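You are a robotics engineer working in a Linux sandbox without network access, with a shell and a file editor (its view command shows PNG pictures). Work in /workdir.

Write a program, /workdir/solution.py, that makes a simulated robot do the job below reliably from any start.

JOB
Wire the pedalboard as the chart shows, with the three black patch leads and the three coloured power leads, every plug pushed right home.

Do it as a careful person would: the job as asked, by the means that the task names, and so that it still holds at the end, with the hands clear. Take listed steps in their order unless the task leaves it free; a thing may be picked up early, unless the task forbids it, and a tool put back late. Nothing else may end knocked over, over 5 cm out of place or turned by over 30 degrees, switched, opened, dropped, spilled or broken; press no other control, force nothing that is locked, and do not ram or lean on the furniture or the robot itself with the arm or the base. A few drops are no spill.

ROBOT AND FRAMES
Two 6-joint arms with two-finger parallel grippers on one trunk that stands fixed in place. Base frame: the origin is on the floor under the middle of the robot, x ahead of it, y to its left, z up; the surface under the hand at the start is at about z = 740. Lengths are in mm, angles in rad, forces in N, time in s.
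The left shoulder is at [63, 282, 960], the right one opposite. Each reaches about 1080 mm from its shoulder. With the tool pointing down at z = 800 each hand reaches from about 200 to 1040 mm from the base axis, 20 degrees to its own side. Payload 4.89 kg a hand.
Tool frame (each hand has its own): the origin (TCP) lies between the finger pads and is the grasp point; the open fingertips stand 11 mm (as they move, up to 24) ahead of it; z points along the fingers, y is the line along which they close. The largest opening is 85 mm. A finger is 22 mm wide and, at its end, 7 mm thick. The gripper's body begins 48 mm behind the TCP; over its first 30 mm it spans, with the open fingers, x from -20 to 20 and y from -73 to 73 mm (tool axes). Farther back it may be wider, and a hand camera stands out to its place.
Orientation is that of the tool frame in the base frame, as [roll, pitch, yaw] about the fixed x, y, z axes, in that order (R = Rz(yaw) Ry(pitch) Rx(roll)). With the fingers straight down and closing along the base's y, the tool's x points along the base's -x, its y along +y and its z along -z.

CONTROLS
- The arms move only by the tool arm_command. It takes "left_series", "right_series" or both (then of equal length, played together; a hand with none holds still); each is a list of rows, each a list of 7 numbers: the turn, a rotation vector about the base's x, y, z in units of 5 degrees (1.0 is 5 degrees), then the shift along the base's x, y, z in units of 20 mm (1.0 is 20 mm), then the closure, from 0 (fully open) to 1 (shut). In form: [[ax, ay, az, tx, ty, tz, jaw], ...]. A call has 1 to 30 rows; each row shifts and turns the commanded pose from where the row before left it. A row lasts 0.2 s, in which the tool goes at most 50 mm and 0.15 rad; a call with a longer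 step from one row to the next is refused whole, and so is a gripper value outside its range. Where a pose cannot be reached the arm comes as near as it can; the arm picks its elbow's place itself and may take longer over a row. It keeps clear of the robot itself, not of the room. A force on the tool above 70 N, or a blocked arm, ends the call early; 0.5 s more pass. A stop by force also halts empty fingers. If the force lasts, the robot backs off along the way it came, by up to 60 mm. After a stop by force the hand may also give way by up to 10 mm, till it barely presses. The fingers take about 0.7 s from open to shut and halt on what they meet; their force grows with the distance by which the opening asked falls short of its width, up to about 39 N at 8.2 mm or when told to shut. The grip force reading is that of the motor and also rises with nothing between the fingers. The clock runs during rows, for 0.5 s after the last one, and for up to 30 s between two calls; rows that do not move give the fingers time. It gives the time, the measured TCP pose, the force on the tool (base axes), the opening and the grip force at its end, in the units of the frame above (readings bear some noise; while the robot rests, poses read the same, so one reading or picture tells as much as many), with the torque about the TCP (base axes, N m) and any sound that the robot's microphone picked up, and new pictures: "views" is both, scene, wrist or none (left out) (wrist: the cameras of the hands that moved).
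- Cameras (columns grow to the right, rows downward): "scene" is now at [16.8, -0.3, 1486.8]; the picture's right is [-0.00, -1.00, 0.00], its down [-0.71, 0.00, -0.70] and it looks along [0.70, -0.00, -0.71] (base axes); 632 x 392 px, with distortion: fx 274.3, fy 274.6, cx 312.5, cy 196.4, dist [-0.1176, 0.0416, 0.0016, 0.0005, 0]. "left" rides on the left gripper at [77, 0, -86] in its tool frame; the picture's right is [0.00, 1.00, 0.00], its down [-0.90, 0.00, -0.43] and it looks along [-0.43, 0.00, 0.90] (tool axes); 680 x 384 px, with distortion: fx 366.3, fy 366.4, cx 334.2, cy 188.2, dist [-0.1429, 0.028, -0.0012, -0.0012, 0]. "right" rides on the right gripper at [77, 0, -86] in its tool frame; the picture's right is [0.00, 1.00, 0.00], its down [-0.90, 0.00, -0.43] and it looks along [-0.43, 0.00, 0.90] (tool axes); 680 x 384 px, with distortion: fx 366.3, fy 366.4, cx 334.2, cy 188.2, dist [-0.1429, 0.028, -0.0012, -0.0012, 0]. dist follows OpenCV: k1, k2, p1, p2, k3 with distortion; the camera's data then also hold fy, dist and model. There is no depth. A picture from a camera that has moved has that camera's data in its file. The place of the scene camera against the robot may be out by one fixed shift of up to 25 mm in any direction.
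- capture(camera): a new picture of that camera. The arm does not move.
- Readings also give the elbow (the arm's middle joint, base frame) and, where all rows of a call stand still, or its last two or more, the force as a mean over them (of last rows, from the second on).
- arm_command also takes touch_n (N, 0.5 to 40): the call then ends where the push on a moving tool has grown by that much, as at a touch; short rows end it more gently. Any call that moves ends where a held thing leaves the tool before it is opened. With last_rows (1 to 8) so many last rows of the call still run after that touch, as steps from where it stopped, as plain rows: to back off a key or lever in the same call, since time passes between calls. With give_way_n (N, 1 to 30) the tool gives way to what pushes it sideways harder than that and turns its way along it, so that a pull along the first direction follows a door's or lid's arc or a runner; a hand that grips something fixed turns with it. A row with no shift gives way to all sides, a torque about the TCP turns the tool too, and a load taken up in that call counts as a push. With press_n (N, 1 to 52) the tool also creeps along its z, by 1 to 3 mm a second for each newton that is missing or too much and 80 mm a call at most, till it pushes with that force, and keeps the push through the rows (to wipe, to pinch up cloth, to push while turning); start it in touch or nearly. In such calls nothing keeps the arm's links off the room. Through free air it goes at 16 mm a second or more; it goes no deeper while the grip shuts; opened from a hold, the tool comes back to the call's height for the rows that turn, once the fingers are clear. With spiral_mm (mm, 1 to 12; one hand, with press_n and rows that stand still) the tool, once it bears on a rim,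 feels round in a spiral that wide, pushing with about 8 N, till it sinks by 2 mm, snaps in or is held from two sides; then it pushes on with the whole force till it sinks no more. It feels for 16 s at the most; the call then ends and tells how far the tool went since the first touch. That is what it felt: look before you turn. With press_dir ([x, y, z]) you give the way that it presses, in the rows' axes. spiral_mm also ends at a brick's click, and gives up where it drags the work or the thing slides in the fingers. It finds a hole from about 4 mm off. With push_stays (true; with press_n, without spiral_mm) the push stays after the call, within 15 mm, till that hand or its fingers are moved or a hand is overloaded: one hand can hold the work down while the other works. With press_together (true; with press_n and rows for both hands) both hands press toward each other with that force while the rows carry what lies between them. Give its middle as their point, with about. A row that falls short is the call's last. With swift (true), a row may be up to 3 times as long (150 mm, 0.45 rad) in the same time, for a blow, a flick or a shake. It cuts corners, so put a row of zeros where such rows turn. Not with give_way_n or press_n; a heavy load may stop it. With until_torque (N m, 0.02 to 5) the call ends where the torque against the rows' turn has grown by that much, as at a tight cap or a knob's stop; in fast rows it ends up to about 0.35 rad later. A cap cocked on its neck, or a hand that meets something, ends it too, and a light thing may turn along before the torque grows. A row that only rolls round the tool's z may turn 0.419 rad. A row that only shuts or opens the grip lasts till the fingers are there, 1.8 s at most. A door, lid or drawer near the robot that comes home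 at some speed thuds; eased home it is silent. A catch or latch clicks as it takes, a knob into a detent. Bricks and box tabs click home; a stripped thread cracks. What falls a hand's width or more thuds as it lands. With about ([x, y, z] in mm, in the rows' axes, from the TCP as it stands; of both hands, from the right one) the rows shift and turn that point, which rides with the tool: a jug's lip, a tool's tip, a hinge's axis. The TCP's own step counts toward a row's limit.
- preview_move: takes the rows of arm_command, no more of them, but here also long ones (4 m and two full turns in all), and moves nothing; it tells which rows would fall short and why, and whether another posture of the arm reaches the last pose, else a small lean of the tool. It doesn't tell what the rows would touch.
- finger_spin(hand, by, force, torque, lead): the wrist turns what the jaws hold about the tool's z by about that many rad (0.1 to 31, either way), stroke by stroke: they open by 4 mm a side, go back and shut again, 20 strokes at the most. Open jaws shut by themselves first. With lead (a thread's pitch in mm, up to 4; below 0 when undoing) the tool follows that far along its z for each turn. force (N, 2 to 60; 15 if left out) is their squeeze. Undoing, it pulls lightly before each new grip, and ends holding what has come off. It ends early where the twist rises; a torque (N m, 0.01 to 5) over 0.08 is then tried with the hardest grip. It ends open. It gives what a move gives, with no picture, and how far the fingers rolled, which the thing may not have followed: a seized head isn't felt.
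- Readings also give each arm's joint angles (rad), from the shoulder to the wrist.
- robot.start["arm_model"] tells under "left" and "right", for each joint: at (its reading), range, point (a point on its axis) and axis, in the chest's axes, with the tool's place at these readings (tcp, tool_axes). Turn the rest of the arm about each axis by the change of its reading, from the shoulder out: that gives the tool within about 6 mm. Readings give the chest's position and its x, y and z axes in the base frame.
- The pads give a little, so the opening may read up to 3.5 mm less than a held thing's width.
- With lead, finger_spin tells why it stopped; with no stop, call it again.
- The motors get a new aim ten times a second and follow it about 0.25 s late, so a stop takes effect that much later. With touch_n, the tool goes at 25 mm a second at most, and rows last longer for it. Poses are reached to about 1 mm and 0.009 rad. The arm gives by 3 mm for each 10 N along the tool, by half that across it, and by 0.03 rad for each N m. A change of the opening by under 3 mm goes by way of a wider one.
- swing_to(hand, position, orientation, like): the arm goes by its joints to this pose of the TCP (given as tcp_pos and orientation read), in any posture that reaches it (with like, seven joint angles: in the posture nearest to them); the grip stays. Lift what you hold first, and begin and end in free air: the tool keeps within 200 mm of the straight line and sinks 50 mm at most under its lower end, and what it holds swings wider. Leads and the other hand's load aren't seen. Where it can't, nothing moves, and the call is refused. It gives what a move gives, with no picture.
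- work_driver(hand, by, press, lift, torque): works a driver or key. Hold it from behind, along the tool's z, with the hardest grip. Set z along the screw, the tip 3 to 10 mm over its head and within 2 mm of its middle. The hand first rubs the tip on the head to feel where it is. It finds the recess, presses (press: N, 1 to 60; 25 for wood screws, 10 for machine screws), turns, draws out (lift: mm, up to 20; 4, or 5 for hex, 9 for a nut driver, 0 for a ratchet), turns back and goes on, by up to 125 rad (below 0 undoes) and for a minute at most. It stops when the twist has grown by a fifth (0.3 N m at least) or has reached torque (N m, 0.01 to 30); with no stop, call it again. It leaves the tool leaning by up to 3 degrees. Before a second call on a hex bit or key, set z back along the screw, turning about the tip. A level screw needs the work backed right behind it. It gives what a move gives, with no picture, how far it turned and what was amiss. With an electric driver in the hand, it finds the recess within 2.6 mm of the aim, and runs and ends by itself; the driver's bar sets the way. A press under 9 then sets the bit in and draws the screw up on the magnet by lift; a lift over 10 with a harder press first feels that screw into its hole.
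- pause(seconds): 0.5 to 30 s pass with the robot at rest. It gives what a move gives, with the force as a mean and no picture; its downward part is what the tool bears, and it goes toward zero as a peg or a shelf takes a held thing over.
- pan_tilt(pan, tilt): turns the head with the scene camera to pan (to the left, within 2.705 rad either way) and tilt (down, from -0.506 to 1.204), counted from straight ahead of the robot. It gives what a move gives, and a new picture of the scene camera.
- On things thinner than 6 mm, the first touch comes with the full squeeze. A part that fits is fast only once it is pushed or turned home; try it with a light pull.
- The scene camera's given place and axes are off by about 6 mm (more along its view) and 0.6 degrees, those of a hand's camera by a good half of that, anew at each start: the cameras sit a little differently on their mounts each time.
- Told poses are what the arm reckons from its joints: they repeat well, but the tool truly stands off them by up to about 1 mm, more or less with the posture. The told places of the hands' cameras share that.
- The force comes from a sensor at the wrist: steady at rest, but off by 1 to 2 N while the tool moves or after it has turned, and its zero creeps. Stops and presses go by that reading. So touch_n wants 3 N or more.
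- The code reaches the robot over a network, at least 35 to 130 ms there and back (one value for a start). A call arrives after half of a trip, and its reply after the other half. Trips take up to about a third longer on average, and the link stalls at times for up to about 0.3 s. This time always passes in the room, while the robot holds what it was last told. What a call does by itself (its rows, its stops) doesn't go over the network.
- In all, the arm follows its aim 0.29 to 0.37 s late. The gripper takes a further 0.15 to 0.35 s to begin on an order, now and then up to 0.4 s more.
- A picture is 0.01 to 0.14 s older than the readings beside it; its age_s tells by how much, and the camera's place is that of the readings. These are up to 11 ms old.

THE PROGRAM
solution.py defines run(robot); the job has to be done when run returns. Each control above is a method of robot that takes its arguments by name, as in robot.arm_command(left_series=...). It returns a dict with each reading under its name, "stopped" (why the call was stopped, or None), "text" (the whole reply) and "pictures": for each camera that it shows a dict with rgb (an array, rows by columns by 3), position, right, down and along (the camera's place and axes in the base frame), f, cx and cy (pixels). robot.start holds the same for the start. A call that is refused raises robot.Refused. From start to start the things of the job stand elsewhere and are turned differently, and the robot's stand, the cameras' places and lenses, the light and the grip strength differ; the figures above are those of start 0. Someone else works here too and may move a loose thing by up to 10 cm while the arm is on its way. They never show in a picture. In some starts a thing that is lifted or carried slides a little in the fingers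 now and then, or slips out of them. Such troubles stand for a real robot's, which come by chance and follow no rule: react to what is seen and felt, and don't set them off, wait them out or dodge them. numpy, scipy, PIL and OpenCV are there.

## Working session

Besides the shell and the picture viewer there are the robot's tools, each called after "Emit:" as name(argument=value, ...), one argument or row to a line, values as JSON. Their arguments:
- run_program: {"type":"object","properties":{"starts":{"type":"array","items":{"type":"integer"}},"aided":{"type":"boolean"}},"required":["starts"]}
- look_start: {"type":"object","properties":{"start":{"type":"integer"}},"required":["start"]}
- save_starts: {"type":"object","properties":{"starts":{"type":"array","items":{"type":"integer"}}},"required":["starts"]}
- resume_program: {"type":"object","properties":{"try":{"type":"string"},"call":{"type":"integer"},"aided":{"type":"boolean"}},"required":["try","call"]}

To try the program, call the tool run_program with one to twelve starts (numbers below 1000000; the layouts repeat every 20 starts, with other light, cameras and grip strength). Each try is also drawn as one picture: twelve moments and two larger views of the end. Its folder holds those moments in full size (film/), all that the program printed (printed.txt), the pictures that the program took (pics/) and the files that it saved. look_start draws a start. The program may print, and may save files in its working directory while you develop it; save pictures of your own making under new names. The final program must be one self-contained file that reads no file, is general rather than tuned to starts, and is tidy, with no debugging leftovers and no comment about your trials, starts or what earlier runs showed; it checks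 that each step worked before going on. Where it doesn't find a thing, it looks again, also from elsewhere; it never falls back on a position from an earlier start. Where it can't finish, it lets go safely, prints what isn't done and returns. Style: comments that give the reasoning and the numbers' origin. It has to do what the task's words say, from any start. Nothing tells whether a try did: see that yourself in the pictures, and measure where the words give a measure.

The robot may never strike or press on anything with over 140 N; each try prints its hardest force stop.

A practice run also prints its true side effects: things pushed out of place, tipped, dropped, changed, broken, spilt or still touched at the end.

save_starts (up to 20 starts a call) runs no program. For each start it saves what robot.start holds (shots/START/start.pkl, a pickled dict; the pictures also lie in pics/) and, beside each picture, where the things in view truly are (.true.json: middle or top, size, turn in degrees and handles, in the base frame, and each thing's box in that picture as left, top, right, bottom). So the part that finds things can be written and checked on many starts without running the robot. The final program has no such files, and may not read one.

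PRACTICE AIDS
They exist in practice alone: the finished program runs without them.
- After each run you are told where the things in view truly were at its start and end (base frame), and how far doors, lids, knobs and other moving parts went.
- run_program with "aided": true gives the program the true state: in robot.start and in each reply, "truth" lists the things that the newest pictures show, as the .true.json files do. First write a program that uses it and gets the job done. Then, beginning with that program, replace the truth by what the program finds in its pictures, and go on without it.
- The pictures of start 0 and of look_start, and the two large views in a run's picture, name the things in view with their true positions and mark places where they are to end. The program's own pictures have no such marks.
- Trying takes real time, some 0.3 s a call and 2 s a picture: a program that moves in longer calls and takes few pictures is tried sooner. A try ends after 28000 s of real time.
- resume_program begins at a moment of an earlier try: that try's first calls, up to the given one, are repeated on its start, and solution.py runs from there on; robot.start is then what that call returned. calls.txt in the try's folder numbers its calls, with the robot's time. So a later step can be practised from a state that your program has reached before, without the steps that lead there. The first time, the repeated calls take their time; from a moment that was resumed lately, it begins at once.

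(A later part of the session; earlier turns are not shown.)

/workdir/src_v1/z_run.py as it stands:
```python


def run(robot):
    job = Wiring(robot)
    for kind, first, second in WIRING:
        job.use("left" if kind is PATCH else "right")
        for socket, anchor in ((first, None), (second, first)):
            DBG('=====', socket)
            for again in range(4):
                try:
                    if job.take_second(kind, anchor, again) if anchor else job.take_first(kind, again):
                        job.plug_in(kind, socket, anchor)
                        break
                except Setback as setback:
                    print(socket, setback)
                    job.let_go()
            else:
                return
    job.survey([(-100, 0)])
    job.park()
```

View /workdir/v/a.png

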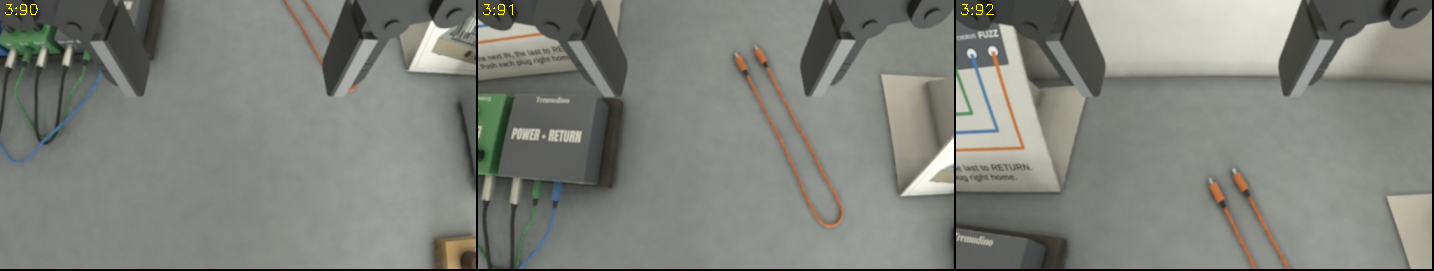

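View /workdir/v/b.png

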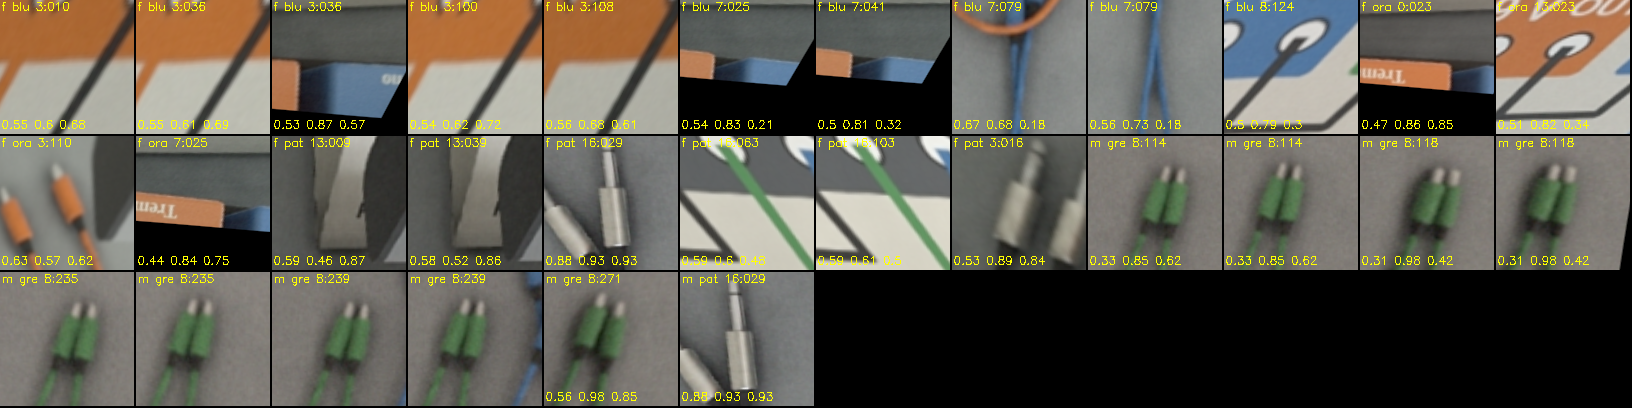

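```bash
cd /workdir && wc -l src/*.py && cat src/a_head.py src/b_geom.py src/c_board.py
```

```text
   63 src/a_head.py
  158 src/b_geom.py
  114 src/c_board.py
  200 src/d_table.py
  144 src/e_hand.py
   96 src/f_plug.py
  545 src/g_job.py
   14 src/z_run.py
 1334 total
"""Wire the pedalboard: three black patch leads and three coloured power leads.

The board is found with the head camera. Each hand camera is then calibrated on the row of
sockets. Plug after plug is found on the table, gripped from above, led low over the table to
its socket and pushed in level. Lengths are in mm, angles in rad, forces in N.
"""
from dataclasses import dataclass

import cv2
import numpy as np
from scipy import ndimage
from scipy.optimize import least_squares, minimize
from scipy.spatial.transform import Rotation

DEG = np.pi / 180
UP = np.array([0.0, 0.0, 1.0])
TABLE_Z = 740.0                 # from the brief; the fingertips feel for the exact height

# The board's frame: origin on the table under the middle of the socket faces, x into the
# board, y to the left. Its measures were taken from hand-camera pictures, to about 0.2 mm.
SOCKET_HEIGHT = 43.0
SOCKET_Y = {
    "FUZZ IN": 205, "FUZZ 9V": 175, "FUZZ OUT": 145,
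    "CHORUS IN": 100, "CHORUS 9V": 70, "CHORUS OUT": 40,
    "ECHO IN": -5, "ECHO 9V": -35, "ECHO OUT": -65,
    "RETURN": -112, "POWER ECHO": -144, "POWER CHORUS": -174, "POWER FUZZ": -204,
}
PEDAL_Y = {"orange": 175, "blue": 70, "green": -35}
PEDAL_HALF_WIDTH, PEDAL_DEPTH, PEDAL_FOOT, PEDAL_TOP, KNOB_TOP = 45, 112, 23, 65, 85
BOARD_FRONT, BOARD_BACK, BOARD_HALF_WIDTH = -4, 124, 235

# OpenCV hue (0 to 180) of each colour's paint and plastic, and how far a colour cast moves it.
HUES = {"orange": (10, 10), "green": (60, 24), "blue": (105, 14)}


@dataclass(frozen=True)
class Kind:
    """A kind of lead. Its plugs are a metal pin, a body and a black sleeve, in that order."""
    colour: str
    cable: float                # length from sleeve to sleeve
    pin: float = 10.0
    body: float = 24.0
    radius: float = 5.0
    grip: float = 15.5          # behind the body's front: keeps the 22 mm fingers off the pedal
    drag: float = 5.5           # the force at which it slides in, as read at the wrist


SLEEVE = 10.0
PATCH = Kind("black", 230, pin=30.0, body=34.0, radius=6.5, grip=17.5, drag=10.5)
GREEN, BLUE, ORANGE = Kind("green", 274), Kind("blue", 394), Kind("orange", 514)

# The chart: "Black patch leads: OUT to the next IN, the last to RETURN. Power leads go by
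# colour." Each lead goes to its farther socket first, so that its other plug trails onto bare
# table; the short loops are laid before the long ones that pass over them.
WIRING = [
    (PATCH, "RETURN", "ECHO OUT"), (PATCH, "ECHO IN", "CHORUS OUT"),
    (PATCH, "CHORUS IN", "FUZZ OUT"), (GREEN, "ECHO 9V", "POWER ECHO"),
    (BLUE, "CHORUS 9V", "POWER CHORUS"), (ORANGE, "FUZZ 9V", "POWER FUZZ"),
]


class Setback(Exception):
    """A step didn't work; it is tried again after a fresh look."""


# ---------------------------------------------------------------- geometry

def turn(vector):
    return Rotation.from_rotvec(vector).as_matrix()


def heading(yaw):
    return np.array([np.cos(yaw), np.sin(yaw), 0.0])


def wrapped(angle):
    return (angle + np.pi) % (2 * np.pi) - np.pi


def pose_of(position, yaw, lean=0.0, toward=None):
    """A tool pose as [x, y, z, yaw, tilt about x, tilt about y].

    The fingers point down and close across the heading yaw, with the camera behind them; lean
    then swings their tips to the heading toward (else yaw). yaw isn't wrapped, so that a move
    between two poses turns the wrist the way that is meant.
    """
    tilt = lean * np.cross(heading(yaw if toward is None else toward), UP)
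    return np.array([*position, yaw, *tilt[:2]])


def axes_of(pose):
    return turn([*pose[4:], 0.0]) @ turn(pose[3] * UP) @ np.diag([-1.0, 1.0, -1.0])


def shifted(pose, shift):
    return pose + np.r_[shift, 0.0, 0.0, 0.0]


def grid(*axes):
    return np.stack(np.meshgrid(*axes, indexing="ij"), -1)


def box(xs, ys, zs):
    return grid(xs, ys, zs).reshape(-1, 3).astype(float)


@dataclass
class Frame:
    """A level frame: an origin and the heading of its x axis."""
    origin: np.ndarray
    yaw: float

    def world(self, points):
        return np.asarray(points, float) @ turn(self.yaw * UP).T + self.origin

    def local(self, points):
        return (np.asarray(points, float) - self.origin) @ turn(self.yaw * UP)

    def moved(self, ahead, left, yaw=0.0):
        return Frame(self.world([ahead, left, 0.0]), self.yaw + yaw)


def socket_at(board, name):
    return board.world([0.0, SOCKET_Y[name], SOCKET_HEIGHT])


# ---------------------------------------------------------------- pictures

class View:
    """A picture with its camera.

    mount corrects the told camera by a shift and a turn in its own axes; fingers lists the
    corners of boxes round the hand's parts that are in the picture.
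    """

    def __init__(self, picture, mount=np.zeros(6), fingers=()):
        self.picture, self.fingers = picture, list(fingers)
        self.rgb = np.asarray(picture["rgb"])
        told = np.array([picture["right"], picture["down"], picture["along"]])
        self.position = picture["position"] + mount[:3] @ told
        self.axes = turn(mount[3:]) @ told

    def project(self, points):
        lens = self.picture
        k1, k2, p1, p2, k3 = lens["dist"]
        seen = (points - self.position) @ self.axes.T
        depth = np.maximum(seen[..., 2], 1.0)
        x, y = np.clip(seen[..., 0] / depth, -3, 3), np.clip(seen[..., 1] / depth, -3, 3)
        r2 = x * x + y * y
        radial = np.maximum(1 + r2 * (k1 + r2 * (k2 + r2 * k3)), 0.7)   # never folds back
        u = x * radial + 2 * p1 * x * y + p2 * (r2 + 2 * x * x)
        v = y * radial + p1 * (r2 + 2 * y * y) + 2 * p2 * x * y
        return np.stack([u * lens["f"] + lens["cx"], v * lens["fy"] + lens["cy"]], -1)

    def cast(self, pixels, point, normal):
        """Where the rays of these pixels meet the plane through point."""
        lens = self.picture
        matrix = np.array([[lens["f"], 0, lens["cx"]], [0, lens["fy"], lens["cy"]], [0, 0, 1]])
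        flat = cv2.undistortPoints(np.array(pixels, float).reshape(-1, 1, 2), matrix,
                                   np.array(lens["dist"], float)).reshape(-1, 2)
        rays = np.column_stack([flat, np.ones(len(flat))]) @ self.axes
        return self.position + rays * ((point - self.position) @ normal / (rays @ normal))[:, None]

    def sample(self, image, points):
        """image, laid out like the picture, read at a 2-D array of points; 0 outside it."""
        pixels = self.project(points).astype(np.float32)
        return cv2.remap(image.astype(np.float32), pixels, None, cv2.INTER_LINEAR)

    def unhidden(self, boxes):
        """1 in the pixels that show neither the fingers nor any of these boxes, else 0."""
        mask = np.ones(self.rgb.shape[:2], np.uint8)
        for corners in self.fingers + boxes:
            cv2.fillConvexPoly(mask, cv2.convexHull(self.project(corners).astype(np.int32)), 0)
        return mask


def ramp(value, zero, one):
    return np.clip((value - zero) / (one - zero), 0.0, 1.0)


def blurred(image, sigma):
    return cv2.GaussianBlur(np.asarray(image, np.float32), (0, 0), sigma)


def colour_maps(rgb, faintest=0.2):
    """How surely each pixel has each colour, from 0 to 1; faintest is a saturation."""
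    hue, saturation, _ = cv2.split(cv2.cvtColor(rgb.astype(np.float32), cv2.COLOR_RGB2HSV))
    # Dark pixels have a hue by noise alone, so the chroma must be a fair part of the mean grey.
    chroma = np.ptp(rgb, axis=2) / np.median(rgb)
    vivid = ramp(saturation / faintest, 1, 2) * ramp(chroma / faintest, 0.5, 1.25)
    return {name: vivid * ramp(abs((hue / 2 - middle + 90) % 180 - 90), spread + 4, spread)
            for name, (middle, spread) in HUES.items()}


def balanced(rgb):
    """The picture without its colour cast: most of it shows grey things."""
    smooth = blurred(rgb, 0.7) + 1
    cast = np.median((smooth / smooth.mean(2, keepdims=True)).reshape(-1, 3), axis=0)
    return smooth / cast


def peak(scores):
    """The best inner cell of a map: its value, and its (row, column) refined by parabolas."""
    inner = scores[1:-1, 1:-1]
    row, column = np.add(np.unravel_index(np.argmax(inner), inner.shape), 1)
    best = scores[row, column]

    def vertex(before, after):
        return np.clip(0.5 * (before - after) / min(before + after - 2 * best, -1e-9), -1, 1)

    return best, np.array([row + vertex(scores[row - 1, column], scores[row + 1, column]),
                           column + vertex(scores[row, column - 1], scores[row, column + 1])])


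def climb(score, steps):
    """Maximise score from zero on, with first steps of these sizes. Gives (argument, value)."""
    steps = np.asarray(steps, float)
    simplex = np.vstack([np.zeros(len(steps)), np.eye(len(steps))])
    result = minimize(lambda x: -score(x * steps), simplex[0], method="Nelder-Mead",
                      options={"initial_simplex": simplex, "xatol": 0.02, "fatol": 1e-4})
    return result.x * steps, -result.fun


# ---------------------------------------------------------------- finding the board

def pedal_points():
    """Points on one pedal's top and face, and points just outside its outline."""
    across = np.linspace(3 - PEDAL_HALF_WIDTH, PEDAL_HALF_WIDTH - 3, 11)
    along = np.linspace(3, PEDAL_DEPTH - 3, 12)
    beside = [-PEDAL_HALF_WIDTH - 20, PEDAL_HALF_WIDTH + 20]
    on = [grid(along, across, [PEDAL_TOP]), grid([0], across, [PEDAL_FOOT + 4, PEDAL_FOOT + 10])]
    off = [grid([0], across, [PEDAL_FOOT - 6, PEDAL_FOOT - 14]), grid(along, beside, [PEDAL_TOP]),
           grid([PEDAL_DEPTH + 8], across, [PEDAL_TOP])]
    return [np.vstack([part.reshape(-1, 3) for part in parts]) for parts in (on, off)]


def find_board(view):
    """The board's frame from its three coloured pedals, as good as the camera's place, or None."""
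    maps = colour_maps(balanced(view.rgb))
    blobs = {}
    for colour, sure in maps.items():
        mask = cv2.morphologyEx((sure > 0.5).astype(np.uint8), cv2.MORPH_CLOSE, np.ones((3, 3)))
        mask = cv2.morphologyEx(mask, cv2.MORPH_OPEN, np.ones((4, 4)))     # drops the leads
        _, _, stats, middles = cv2.connectedComponentsWithStats(mask)
        largest = 1 + np.argsort(-stats[1:, cv2.CC_STAT_AREA])[:5]
        if not len(largest):
            return None
        blobs[colour] = view.cast(middles[largest], (TABLE_Z + PEDAL_TOP) * UP, UP)
    maps = {colour: blurred(sure, 1.0) for colour, sure in maps.items()}
    on, off = pedal_points()

    def fit(board):
        shares = []
        for colour, y in PEDAL_Y.items():
            seen = view.sample(maps[colour], board.moved(0, y).world(np.vstack([on, off]))[None])[0]
            shares.append(seen[:len(on)].mean() - seen[len(on):].mean())
        return np.mean(shares) + min(shares)

    found = []
    for orange in blobs["orange"]:
        for green in blobs["green"]:
            row = orange - green
            if abs(np.linalg.norm(row) - (PEDAL_Y["orange"] - PEDAL_Y["green"])) < 50:
                middle = Frame((orange + green) / 2 - PEDAL_TOP * UP, np.arctan2(-row[0], row[1]))
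                guess = middle.moved(-PEDAL_DEPTH / 3, -PEDAL_Y["blue"])
                change, score = climb(lambda x: fit(guess.moved(*x)), [15, 10, 4 * DEG])
                found.append((score, guess.moved(*change)))
    # The chart shows the same three colours, but stands behind the board.
    good = [board for score, board in found if score > max(0.8, 0.85 * max(s for s, _ in found))]
    DBG('board', [(round(s, 2), b.origin.round()) for s, b in found if s>.5])
    return min(good, key=lambda board: board.origin[0], default=None)


FACE_STEP = 0.25        # mm a cell, where a socket face is looked at square on
# How far the board (x, y, yaw) may be from its first guess, and a hand camera from its told place.
BOARD_SPREAD = np.array([10, 10, 1 * DEG])
MOUNT_SPREAD = np.array([4, 4, 7, 0.4 * DEG, 0.4 * DEG, 0.4 * DEG])


def socket_pattern(name, size):
    """The brightness round a socket's hole, out to this radius, and a mask of that disc."""
    side = np.arange(-size, size + 0.01, FACE_STEP)
    radius = np.hypot(side[None], side[:, None])
    if name.endswith("9V"):
        bright = (radius > 3) & (radius < 4)        # a bright rim in a black nut
    else:
        bright = radius > (3.1 if name.startswith("POWER") else 3.5)
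    return blurred(bright, 0.45 / FACE_STEP), (radius < size).astype(np.float32)


def find_socket(view, board, name, within, size=6.0, least=0.8):
    """The pixel of the middle of a socket's hole, or None.

    The nut covers a radius of 6 mm; a free socket in plain view matches at 0.85 to 0.99.
    """
    side = np.arange(-size - within, size + within + 0.01, FACE_STEP)
    points = board.world(grid([0.0], SOCKET_Y[name] + side, SOCKET_HEIGHT + side)[0])
    pattern, mask = socket_pattern(name, size)
    face = view.sample(view.rgb.mean(2), points)
    scores = cv2.matchTemplate(face, pattern, cv2.TM_CCOEFF_NORMED, mask=mask)
    best, cell = peak(np.where(abs(scores) <= 1, scores, 0))
    dy, dz = cell * FACE_STEP - within
    pixel = view.project(board.world([0.0, SOCKET_Y[name] + dy, SOCKET_HEIGHT + dz]))
    whole = (pixel > 8).all() and (pixel < np.array(view.rgb.shape[1::-1]) - 9).all()
    DBG2('match', name, round(best, 2), pixel, round(dy, 1), round(dz, 1))
    return pixel if best > least and whole else None


def fit_sockets(pictures, names, board, mount, free_mount):
    """Fit the board's frame, and the camera's mount if free_mount, to these sockets in pictures.

    Gives (board, mount), or None unless each picture bears that out.
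    """
    for within in (12, 3):          # under half the sockets' pitch, then only the near matches
        sightings = [(index, name, find_socket(View(picture, mount), board, name, within))
                     for index, picture in enumerate(pictures) for name in names]
        sightings = [sighting for sighting in sightings if sighting[2] is not None]

        def changed(x):
            return board.moved(*x[:3]), mount + x[3:] if free_mount else mount

        def misses(x):
            frame, camera = changed(x)
            views = [View(picture, camera) for picture in pictures]
            doubts = np.r_[x[:3] / BOARD_SPREAD, camera / MOUNT_SPREAD]
            return np.concatenate([views[index].project(socket_at(frame, name)) - pixel
                                   for index, name, pixel in sightings] + [0.3 * doubts])

        result = least_squares(misses, np.zeros(9 if free_mount else 3), loss="soft_l1",
                               f_scale=0.5, x_scale="jac")
        board, mount = changed(result.x)
    agree = np.linalg.norm(result.fun[:2 * len(sightings)].reshape(-1, 2), axis=1) < 2.5
    votes = np.bincount([index for index, _, _ in sightings], np.where(agree, 1, -1), len(pictures))
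    DBG('sockets', votes, agree.mean().round(2), result.fun.std().round(2), board.origin.round(2), round(board.yaw / DEG, 2), mount[:3].round(2), (mount[3:] / DEG).round(2))
    return (board, mount) if (votes >= (2 if free_mount else 1)).all() else None
```

```bash
cd /workdir && cat src/d_table.py src/e_hand.py
```

```text
# ---------------------------------------------------------------- finding the leads

MAP_HEIGHT = 5.0        # maps are drawn at about the height of a lying plug's axis
TRACE_STEP = 4.0


@dataclass
class Plug:
    """A plug on the table. Its frame is at the body's front end, with x along the pin."""
    kind: Kind
    frame: Frame
    score: float

    def tail(self):
        return self.frame.world([-self.kind.body - SLEEVE, 0.0, 0.0])


def plug_parts(kind):
    """Points on and beside a plug's parts; of the body, those that a cable wouldn't cover."""
    def area(start, end, inner, outer):
        half = box(np.arange(start + 0.5, end), np.arange(inner + 0.5, outer), [0])
        return np.vstack([half, half * [1, -1, 1]])

    rear, radius = -kind.body, kind.radius
    beside_body = [area(rear, 0, radius, radius + 3), area(0, 3, 3.5, radius),
                   area(rear - 3, rear, 0, radius)]
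    return {"body": area(rear, 0, 2, radius), "pin": area(2, kind.pin - 1, 0, 2),
            "sleeve": area(rear - SLEEVE + 1, rear, 0, 2), "beside body": np.vstack(beside_body),
            "beside pin": area(2, kind.pin - 1, 4, 6)}


class TableMap:
    """What lies on the table within an area, at 1 mm a cell, from views of one hand camera.

    Each cell's colour is taken as a ratio to the bare table round it, so that neither the light
    nor the camera's colour cast matters.
    """

    def __init__(self, views, corners, table_z, hiding):
        self.origin = np.r_[np.floor(corners.min(0)[:2]), table_z + MAP_HEIGHT]
        far = corners.max(0)
        self.points = grid(np.arange(self.origin[0], far[0]), np.arange(self.origin[1], far[1]),
                           self.origin[2:])[:, :, 0]
        total, weights = np.zeros(self.points.shape), np.zeros(self.points.shape[:2])
        self.pale = np.zeros(weights.shape, bool)
        eyes = np.zeros(total.shape)
        for view in views:
            shown = view.sample(view.unhidden(hiding), self.points) > 0.999
            if shown[::4, ::4].any():
                rgb = view.sample(view.rgb, self.points) + 1
                nearness = 100 / np.linalg.norm(self.points - view.position, axis=2)
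                margin = cv2.distanceTransform(shown.astype(np.uint8), cv2.DIST_L2, 3)
                weight = nearness ** 12 * ramp(margin, 0, 20) ** 3
                total += weight[..., None] * rgb / self.ground(rgb, shown)
                eyes += weight[..., None] * view.position
                weights += weight
                red = blurred(rgb[..., 0], 2)       # the table's own sheen stays under 1.3
                self.pale |= shown & (red > 1.35 * np.median(red[shown]))
        self.seen = weights > 0
        eyes[self.seen] /= weights[self.seen, None]
        eyes[~self.seen] = views[-1].position
        self.sight = self.points - eyes
        self.ratio = np.ones(self.points.shape, np.float32)
        self.ratio[self.seen] = total[self.seen] / weights[self.seen, None]
        self.ratio = blurred(self.ratio, 0.6)
        # Blur smears colour wide; half of the strongest chroma nearby marks the true outline.
        chroma = np.ptp(self.ratio, axis=2) / np.sqrt(self.ratio.max(2))
        self.cables = {}
        for colour, sure in colour_maps(self.ratio, 0.13).items():
            strongest = ndimage.maximum_filter(blurred(sure * chroma, 0.8), 11)
            self.cables[colour] = ramp(sure * chroma / np.maximum(strongest, 0.2), 0.2, 0.8)
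        self.brightness = self.ratio.mean(2)
        coloured = np.max(list(self.cables.values()), axis=0)
        self.cables["black"] = ramp(self.ratio.max(2), 0.72, 0.45)
        self.metal = ramp(self.ratio.min(2), 0.9, 1.25) * (1 - coloured)
        bright = ramp(self.brightness, 1.15, 1.35)
        self.taken = np.max([coloured, self.cables["black"], bright], axis=0)

    @staticmethod
    def ground(rgb, shown):
        """The median colour over 76 mm, which is the table's wherever only leads lie."""
        small, known = np.minimum(rgb[::4, ::4], 255).astype(np.uint8), shown[::4, ::4]
        spread = blurred(small * known[..., None], 10) / (blurred(known, 10)[..., None] + 1e-9)
        small[~known] = spread[~known]
        return cv2.resize(blurred(cv2.medianBlur(small, 19), 1), shown.shape[::-1]) + 0.5

    def at(self, layer, points):
        cells = np.moveaxis((points - self.origin)[..., :2], -1, 0)
        return ndimage.map_coordinates(layer, cells, output=float, order=1)

    def slant(self, point):
        """How far the line of sight to a point runs sideways for each mm that it falls."""
        sight = np.array([self.at(self.sight[..., k], point[None])[0] for k in range(3)])
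        return sight * [1, 1, 0] / -sight[2] if sight[2] < -100 else np.zeros(3)

    def shown(self, point):
        """Where the map shows a point that is above the table."""
        height = point[2] - self.origin[2]
        return point + height * (self.slant(point) - UP)

    def cards(self):
        """Points on pale things too large to be plugs: the standing charts."""
        labels, _ = ndimage.label(ndimage.binary_opening(self.pale, iterations=2))
        large = (np.bincount(labels.ravel()) > 2000)[labels] & (labels > 0)
        return self.points[::6, ::6][large[::6, ::6]]

    def crowding(self, frame, radius):
        """The area (mm2) of other things where the fingers would come down beside frame."""
        along, aside = np.arange(-14, 14.1), np.arange(2.5, 18)
        weight = np.where(aside < 11, 1.0, 0.15)    # a finger's thicker back starts 4 mm up
        unsure = np.maximum(self.taken, ~self.seen)
        return sum((ramp(self.at(unsure, frame.world(grid(along, side * (radius + aside), [0]))),
                         0.4, 0.9)[..., 0] * weight).sum() for side in (1, -1))

    def wall(self, board):
        """Points along the foot of a wall to the left of the board; none where there is none.

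        It shows as the one shadow line that runs straight through the whole map.
        """
        shade = blurred(self.brightness, 2)
        best, foot = 0.1, np.zeros((0, 3))
        for yaw in np.arange(-24, 24.1, 0.75) * DEG:
            lines = board.moved(0, 0, yaw).world(
                grid(np.arange(-400, 500, 10), np.arange(380, 850, 2), [0])[:, :, 0])
            inside = lines - 25 * heading(board.yaw + yaw + np.pi / 2)
            darker = np.clip(self.at(shade, inside) - self.at(shade, lines), 0, 0.3)
            darker *= self.at(self.seen.astype(float), lines) > 0.99
            strength = np.sort(darker, axis=0)[-35]     # what holds over 350 mm: no lead does
            if strength.max() > best:
                best, foot = strength.max(), lines[:, strength.argmax()]
        return foot

    def plugs(self, kind):
        """The plugs of this kind that lie on the table, surest first."""
        body = self.metal if kind is PATCH else self.cables[kind.colour]
        parts = plug_parts(kind)

        def signs(frame):
            def mean(layer, part):
                return self.at(layer, frame.world(parts[part])).mean()

            pin = mean(self.brightness, "pin") - mean(self.brightness, "beside pin")
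            return np.array([mean(body, "body") - mean(body, "beside body"),
                             mean(self.cables["black"], "sleeve"), np.tanh(2 * pin)])

        def score(frame):
            return signs(frame) @ [1.0, 0.15, 0.15]

        # Only a plug's body is thick enough to keep its colour through this blur.
        thick = blurred(body, kind.radius / 2)
        spots = (thick > 0.6) & (thick == ndimage.maximum_filter(thick, 9))
        found = []
        for spot in self.points[spots][np.argsort(-thick[spots])][:40]:
            yaw = max(np.arange(0, 180, 15) * DEG,
                      key=lambda yaw: signs(Frame(spot, yaw).moved(kind.body / 2, 0))[0])
            for way in (yaw, yaw - np.pi):
                guess = max((Frame(spot, way + swing * DEG).moved(ahead, 0) for swing in (-10, 0, 10)
                             for ahead in np.arange(4, kind.body, 4)), key=score)
                if score(guess) < 0.4:
                    continue
                change, best = climb(lambda x: score(guess.moved(*x)), [2, 1, 5 * DEG])
                frame = guess.moved(*change)
                DBG2(kind.colour, frame.origin, round(frame.yaw / DEG), signs(frame).round(2).tolist())
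                if (signs(frame) > [0.35, 0.3, 0.15]).all() and best > 0.65:
                    # Seen aslant, the body's ends show where its top, not its axis, has them.
                    back = 0.8 * kind.radius * self.slant(spot) @ heading(frame.yaw)
                    found.append(Plug(kind, frame.moved(-back, 0), best))
        plugs = []
        for plug in sorted(found, key=lambda plug: -plug.score):
            middle = plug.frame.world([-kind.body / 2, 0, 0])
            offsets = [other.frame.local(middle) + [kind.body / 2, 0, 0] for other in plugs]
            if all(abs(x) > 0.8 * kind.body or abs(y) > 1.3 * kind.radius for x, y, _ in offsets):
                plugs.append(plug)
        return plugs

    def trace(self, start, yaw, colour, length):
        """The smooth line of that length that best follows a cable from start on (beam search).

        Bends cost, so the line goes straight through crossings and short hidden stretches.
        """
        layer = blurred(self.cables[colour], 1.2)
        bends = np.array([-0.5, -0.32, -0.18, -0.07, 0.0, 0.07, 0.18, 0.32, 0.5])
        lines, yaws, scores = start[None, None], np.array([yaw]), np.zeros(1)
        for _ in range(round(length / TRACE_STEP)):
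            parent = np.repeat(np.arange(len(yaws)), len(bends))
            bend = np.tile(bends, len(yaws))
            yaws = yaws[parent] + bend
            ends = lines[parent, -1] + TRACE_STEP * np.c_[np.cos(yaws), np.sin(yaws), 0 * yaws]
            scores = scores[parent] + self.at(layer, ends) - 3 * bend ** 2
            if lines.shape[1] > 3:          # no stretch of cable counts twice
                gaps = np.linalg.norm(lines[parent, :-3] - ends[:, None], axis=2)
                scores -= 0.7 * (gaps.min(1) < 3)
            order = np.argsort(-scores)
            states = np.c_[ends[:, :2] / 1.5, yaws / 0.15].round()[order]
            keep = order[np.sort(np.unique(states, axis=0, return_index=True)[1])[:300]]
            lines = np.concatenate([lines[parent[keep]], ends[keep, None]], axis=1)
            yaws, scores = yaws[keep], scores[keep]
        return lines[0]


# ---------------------------------------------------------------- the hands

FULL_OPENING = 85.0
FINGERTIP = 24.0                # ahead of the TCP, with the fingers nearly shut
CAMERA_AT, CAMERA_ALONG = np.array([77.0, 0.0, -86.0]), np.array([-0.43, 0.0, 0.903])
ROW_TIME, MOST_ROWS, ROW_TURN = 0.2, 30, 0.13
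JOINT_PLAY = np.repeat([0.6, 0.005], 3)         # how nearly a commanded pose is reached


class Hand:
    """One arm with its gripper and camera."""

    def __init__(self, robot, side):
        self.robot, self.side = robot, side
        self.outward = 1 if side == "left" else -1
        self.mount, self.calibrated = np.zeros(6), False
        model = robot.start["arm_model"][side]
        joints, across = np.array(model["point"]), np.array(model["axis"][1])
        self.shoulder = joints[0] + robot.start["chest position"]
        self.arm_length = sum(np.linalg.norm(np.cross(joints[k + 1] - joints[k], across))
                              for k in (2, 3))
        to_tool = model["tcp"] - joints[5]
        self.wrist_links = (np.linalg.norm(joints[5] - joints[4]),
                            np.linalg.norm(np.cross(to_tool, model["axis"][6])),
                            abs(to_tool @ model["axis"][6]))
        self.most_roll = model["range"][6][1] - 0.06
        self.read(robot.start)
        self.opening = self.width
        self.aim = self.measured_pose(0.0)

    def read(self, reply):
        def own(name):
            return np.array(reply[f"{self.side}_{name}"])

        self.position, self.force, self.width = own("tcp_pos"), own("wrist_force"), own("width")
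        self.axes = Rotation.from_euler("xyz", own("orientation")).as_matrix()
        self.heard = str(reply.get("heard", ""))
        self.picture = (reply.get("pictures") or {}).get(self.side)

    def measured_pose(self, near_yaw):
        fingers = self.axes[:, 2]
        pose = pose_of(self.position, 0.0, np.arccos(min(1.0, -fingers[2])),
                       np.arctan2(fingers[1], fingers[0]))
        level = turn([*pose[4:], 0.0]).T @ self.axes
        pose[3] = near_yaw + wrapped(np.arctan2(-level[1, 0], -level[0, 0]) - near_yaw)
        return pose

    def wrist(self, pose):
        """Where the forearm ends for this pose, and the heading of the arm's upright plane."""
        aside, ahead, down = self.wrist_links
        fingers = axes_of(pose)[:, 2]
        last = pose[:3] - down * fingers
        out = (last - self.shoulder)[:2]
        skew = np.arcsin(min(1.0, aside / np.linalg.norm(out)))
        azimuth = np.arctan2(out[1], out[0]) + self.outward * skew
        across = heading(azimuth + np.pi / 2)
        link = np.cross(fingers, across)
        return last - ahead * link / np.linalg.norm(link) + self.outward * aside * across, azimuth

    def reaches(self, pose):
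        wrist, azimuth = self.wrist(pose)
        return (np.linalg.norm(wrist - self.shoulder) < self.arm_length - 20
                and abs(pose[3] - azimuth) < self.most_roll)

    def play(self, poses, **options):
        """One call, a row for each pose. Gives the reason if it was stopped."""
        rows = []
        for before, after in zip([self.aim, *poses], poses):
            rotation = Rotation.from_matrix(axes_of(after) @ axes_of(before).T).as_rotvec()
            closure = np.clip(1 - self.opening / FULL_OPENING, 0, 1)
            row = np.r_[rotation / (5 * DEG), (after - before)[:3] / 20, closure]
            rows.append(row.round(6).tolist())
        reply = self.robot.arm_command(**{f"{self.side}_series": rows}, **options)
        self.read(reply)
        # Rows count from the commanded pose. A stop or a row that falls short leaves that where
        # the tool is.
        short = "out of reach" in reply["text"] or np.linalg.norm(self.position - poses[-1][:3]) > 15
        if reply["stopped"] or short:
            nearest = min([self.aim, *poses], key=lambda pose: np.linalg.norm(
                np.r_[pose[:3] - self.position, 100 * (axes_of(pose) - self.axes).ravel()]))
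            self.aim = self.measured_pose(nearest[3])
        else:
            self.aim = poses[-1]
        return reply["stopped"]

    def move(self, *targets, speed=200.0, touch=None, look=False):
        """Go through these poses in straight lines, at one speed (mm/s) or one for each line.

        With touch (N) it ends where the push has grown by that much, and tells whether it did.
        """
        poses = [self.aim]
        for target, pace in zip(targets, np.broadcast_to(speed, len(targets))):
            step = target - poses[-1]
            count = max(np.linalg.norm(step[:3]) / (pace * ROW_TIME),
                        np.linalg.norm(step[3:]) / ROW_TURN, 1)
            poses.extend(np.linspace(poses[-1], target, int(np.ceil(count)) + 1)[1:])
        poses = poses[1:] + poses[-1:] * look       # the arm lags: a still row before a picture
        options = {"touch_n": float(touch)} if touch else {}
        for first in range(0, len(poses), MOST_ROWS):
            if look and first + MOST_ROWS >= len(poses):
                options["views"] = "wrist"
            stopped = self.play(poses[first:first + MOST_ROWS], **options)
            if stopped and touch and "force" in stopped:
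                return True
            if stopped:
                raise Setback(stopped)
        return False

    def look(self, *targets, speed=200.0):
        """Go through these poses in free air and give the hand camera's view from the last."""
        self.move(*targets, speed=speed, look=True)
        # What the tool lacks now, beyond the joints' play, is an error in the reckoned aim.
        lack = self.measured_pose(self.aim[3]) - self.aim
        self.aim = self.aim + lack - np.clip(lack, -JOINT_PLAY, JOINT_PLAY)
        return self.view()

    def grip(self, opening, **options):
        self.opening = opening
        self.play([self.aim], **options)

    def view(self):
        if self.picture is None:
            self.picture = self.robot.capture(camera=self.side)["pictures"][self.side]
        SAVE(self)
        fingers = [part @ self.axes.T + self.position for part in finger_boxes(self.width)]
        return View(self.picture, self.mount, fingers)


def finger_boxes(width):
    """Boxes in the tool frame round each finger and its links, with 2 mm to spare."""
    tip = FINGERTIP - 13 * (width / FULL_OPENING) ** 2       # the tips draw back as they open
    inner = width / 2 - 2
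    parts = [box([-13, 13], [inner, inner + 13], [tip - 30, tip + 2]),
             box([-16, 16], [inner, inner + 30], [tip - 60, tip - 27]),
             box([-21, 21], [inner, inner + 50], [tip - 70, tip - 40])]
    return parts + [part * [1, -1, 1] for part in parts]


def viewing_pose(target, distance, yaw, lean):
    """The tool pose that has target in the middle of the hand camera's picture."""
    pose = pose_of(target, yaw, lean)
    return shifted(pose, -axes_of(pose) @ (CAMERA_AT + distance * CAMERA_ALONG))
```

```bash
cd /workdir && cat src/f_plug.py src/z_run.py dev/mk.sh dev/debug.py
```

```text
# ---------------------------------------------------------------- a plug seen from behind

PROFILE_STEP = 0.1
SLEEVE_SHARE = 0.72     # the sleeve's radius where it meets the body, as a part of the body's


def profile(view, points, across):
    """The logarithm of the colour along a line of points, averaged over a width of 2 mm."""
    band = points[:, None] + np.linspace(-1, 1, 9)[:, None] * across
    return np.log(view.sample(view.rgb, band).mean(1) + 10)


def rise(values):
    """How much the values grow from the 1.2 mm before each point to the 1.2 mm after it."""
    count = round(1.2 / PROFILE_STEP)
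    kernel = np.r_[np.ones(count), 0, -np.ones(count)] / count
    return np.convolve(np.pad(values, count, "edge"), kernel, "valid")


def rear_edge(colours, kind):
    """How strongly the black sleeve gives way to the body at each point: 0.7 or more if so."""
    brightest, dullest = colours.max(1), colours.min(1)
    return rise(brightest if kind is PATCH else 2 * brightest - dullest)


def front_mark(colours, kind):
    """A mark near the plug's tip: its place along and over the axis, and its strength at each point.

    That is the dark ring on a patch plug's pin, or the end of a power plug's coloured body.
    """
    if kind is not PATCH:
        return (-0.5, kind.radius), rise(colours.min(1))
    grey = ndimage.gaussian_filter1d(colours.mean(1), 2)
    return (21.6, 3.2), ndimage.grey_closing(grey, round(3 / PROFILE_STEP)) - grey


def on_plug(hold, along, over=0.0):
    """In the tool frame, the point that lies so far along and over a held plug's axis.

    hold is [how far the body's front is ahead of the TCP, how far the axis is below the TCP, how
    much the pin points up].
    """
    ahead, below, pitch = hold
    forward = np.array([-np.cos(pitch), 0, -np.sin(pitch)])
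    upward = np.array([np.sin(pitch), 0, -np.cos(pitch)])
    return np.multiply.outer(ahead + along, forward) + over * upward + [0, 0, below]


def measure_hold(hand, view, kind, guess, on_table):
    """How the plug sits in the fingers (see on_plug), from two marks on it; None if none is there.

    One view of two marks leaves one of the three numbers open. While the plug is on the table,
    the lower end of its body settles that; later the hold that is nearest to guess is taken.
    """
    def world(points):
        return points @ hand.axes.T + hand.position

    rear = (-kind.body, SLEEVE_SHARE * kind.radius)
    along = np.arange(-kind.body - 10, kind.pin + 10, PROFILE_STEP)
    points = world(on_plug(guess, along, rear[1]))
    colours = profile(view, points, hand.axes[:, 1])
    edges = rear_edge(colours, kind) * (along < -kind.body + 10)
    DBG('edge', edges.max().round(2))
    if edges.max() < 0.45:
        return None
    marks = [(rear, points[edges.argmax()])]
    front, strengths = front_mark(colours, kind)
    expected = along[edges.argmax()] + front[0] - rear[0] + front[1] - rear[1]
    strengths *= abs(along - expected) < (0.25 if on_table else 0.14) * kind.body
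    if strengths.max() > 0.3:
        marks.append((front, points[strengths.argmax()]))

    def misses(hold):
        rows = [view.project(world(on_plug(hold, *mark)))[1] - view.project(seen)[1]
                for mark, seen in marks]
        if not on_table:
            return np.r_[rows, 0.3 * (hold - guess) / [1, 1, 3 * DEG]]
        lowest = on_plug(hold, np.array([-kind.body, 0]))[:, 2].max()
        return np.r_[rows, lowest - guess[1], hold[2] / (15 * DEG)]

    hold = least_squares(misses, guess, x_scale=[1, 1, DEG]).x
    DBG('hold', hold[:2], round(hold[2] / DEG, 1), strengths.max().round(2))
    return hold


def measure_gap(view, board, name, kind):
    """How far the body of the plug in a socket stands off the face, or None if there is none."""
    along = np.arange(-kind.body - kind.pin - 2, -kind.body + 6, PROFILE_STEP)
    height, across = SOCKET_HEIGHT + SLEEVE_SHARE * kind.radius, heading(board.yaw + np.pi / 2)
    edges = max((rear_edge(profile(view, board.world(box(along, [SOCKET_Y[name] + aside], [height])),
                                   across), kind) - 0.05 * abs(aside) for aside in (0, -2, 2, -4, 4)),
                key=np.max)
    DBG2('gap', name, edges.max().round(2), round(-kind.body - along[edges.argmax()], 1))
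    return -kind.body - along[edges.argmax()] if edges.max() > 0.4 else None


def run(robot):
    job = Wiring(robot)
    JOB(job)
    try:
        undone = job.wire()
    except (Setback, robot.Refused) as setback:
        print(f"Can't go on: {setback}")
        undone = [name for _, *pair in WIRING for name in pair if name not in job.plugged]
        undone.append("the last check")
    job.let_go()
    job.park()
    print("Not done: " + ", ".join(undone) if undone else "All twelve plugs are home.")
#!/bin/bash
# mk.sh [main file]: debug build
cd /workdir; cat src/[a-y]_*.py ${1:-src/z_run.py} dev/debug.py > solution.py; python3 -m py_compile solution.py; date


import pickle as _pickle, time as _time
_N=[0,0,None,None]
def JOB(j): _N[3]=j
np.set_printoptions(precision=1,suppress=True,linewidth=200,legacy='1.25')
_LOG=open('log.txt','w'); _print=print
def print(*a,**k):
    _print(*a,**k); _log(*a)
def _log(*a,**k): _print(*a,file=_LOG,flush=True)
def DBG(*a): _log('   #',*a)
def DBG2(*a): pass
def SAVE(hand):
    _N[0]+=1
    b=_N[3].board if _N[3] else None
    _pickle.dump(dict(picture=hand.picture,mount=hand.mount,side=hand.side,position=hand.position,axes=hand.axes,width=hand.width,
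        board=None if b is None else (b.origin,b.yaw),truth=_N[2],call=_N[1]),open(f'view{_N[0]:03d}.pkl','wb'))
    _log(f'   # view {_N[0]}')
class _Spy:
    def __init__(s,r): s.r=r; s.start=r.start; s.Refused=r.Refused; s.t0=_time.time()
    def __getattr__(s,name):
        f=getattr(s.r,name)
        def call(**k):
            t=_time.time(); l=f(**k); _N[1]+=1
            if l.get('truth'): _N[2]=l['truth']
            h='left' if 'left_series' in k or k.get('camera')=='left' else 'right'
            opts={a:(np.round(b,2).tolist() if a=='press_dir' else b) for a,b in k.items() if 'series' not in a and a!='views'}
            _log(f"> {_N[1]} t={l.get('t')} r={_time.time()-s.t0:.0f} {name[:3]} {h[0]} n={len(k.get(h+'_series',[]))} {opts or ''} p={l.get(h+'_tcp_pos')} F={l.get(h+'_wrist_force')} w={l.get(h+'_width')} g={l.get(h+'_grip_force')}",(l.get('stopped') or '')[:90],
               {a:b for a,b in l.items() if a not in _BASE and 'allow' not in a and 'stopped' not in a and 'mean force' not in a} or '',flush=True)
            return l
        return call
_BASE={'truth','stopped','text','t','pictures','chest position','chest axes','head pan, tilt'}|{h+'_'+k for h in('left','right') for k in ('tcp_pos','orientation','wrist_force','torque','width','grip_force','joint angles','elbow')}
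def TRUE(name,near,r=40):
    DBG('true',[(t['centre'],t.get('yaw',-90)+90,t.get('tilt')) for t in _N[2] or [] if name in t['name'] and np.linalg.norm(np.array(t['centre'])-near)<r])
_run=run
def run(robot): _run(_Spy(robot))
```

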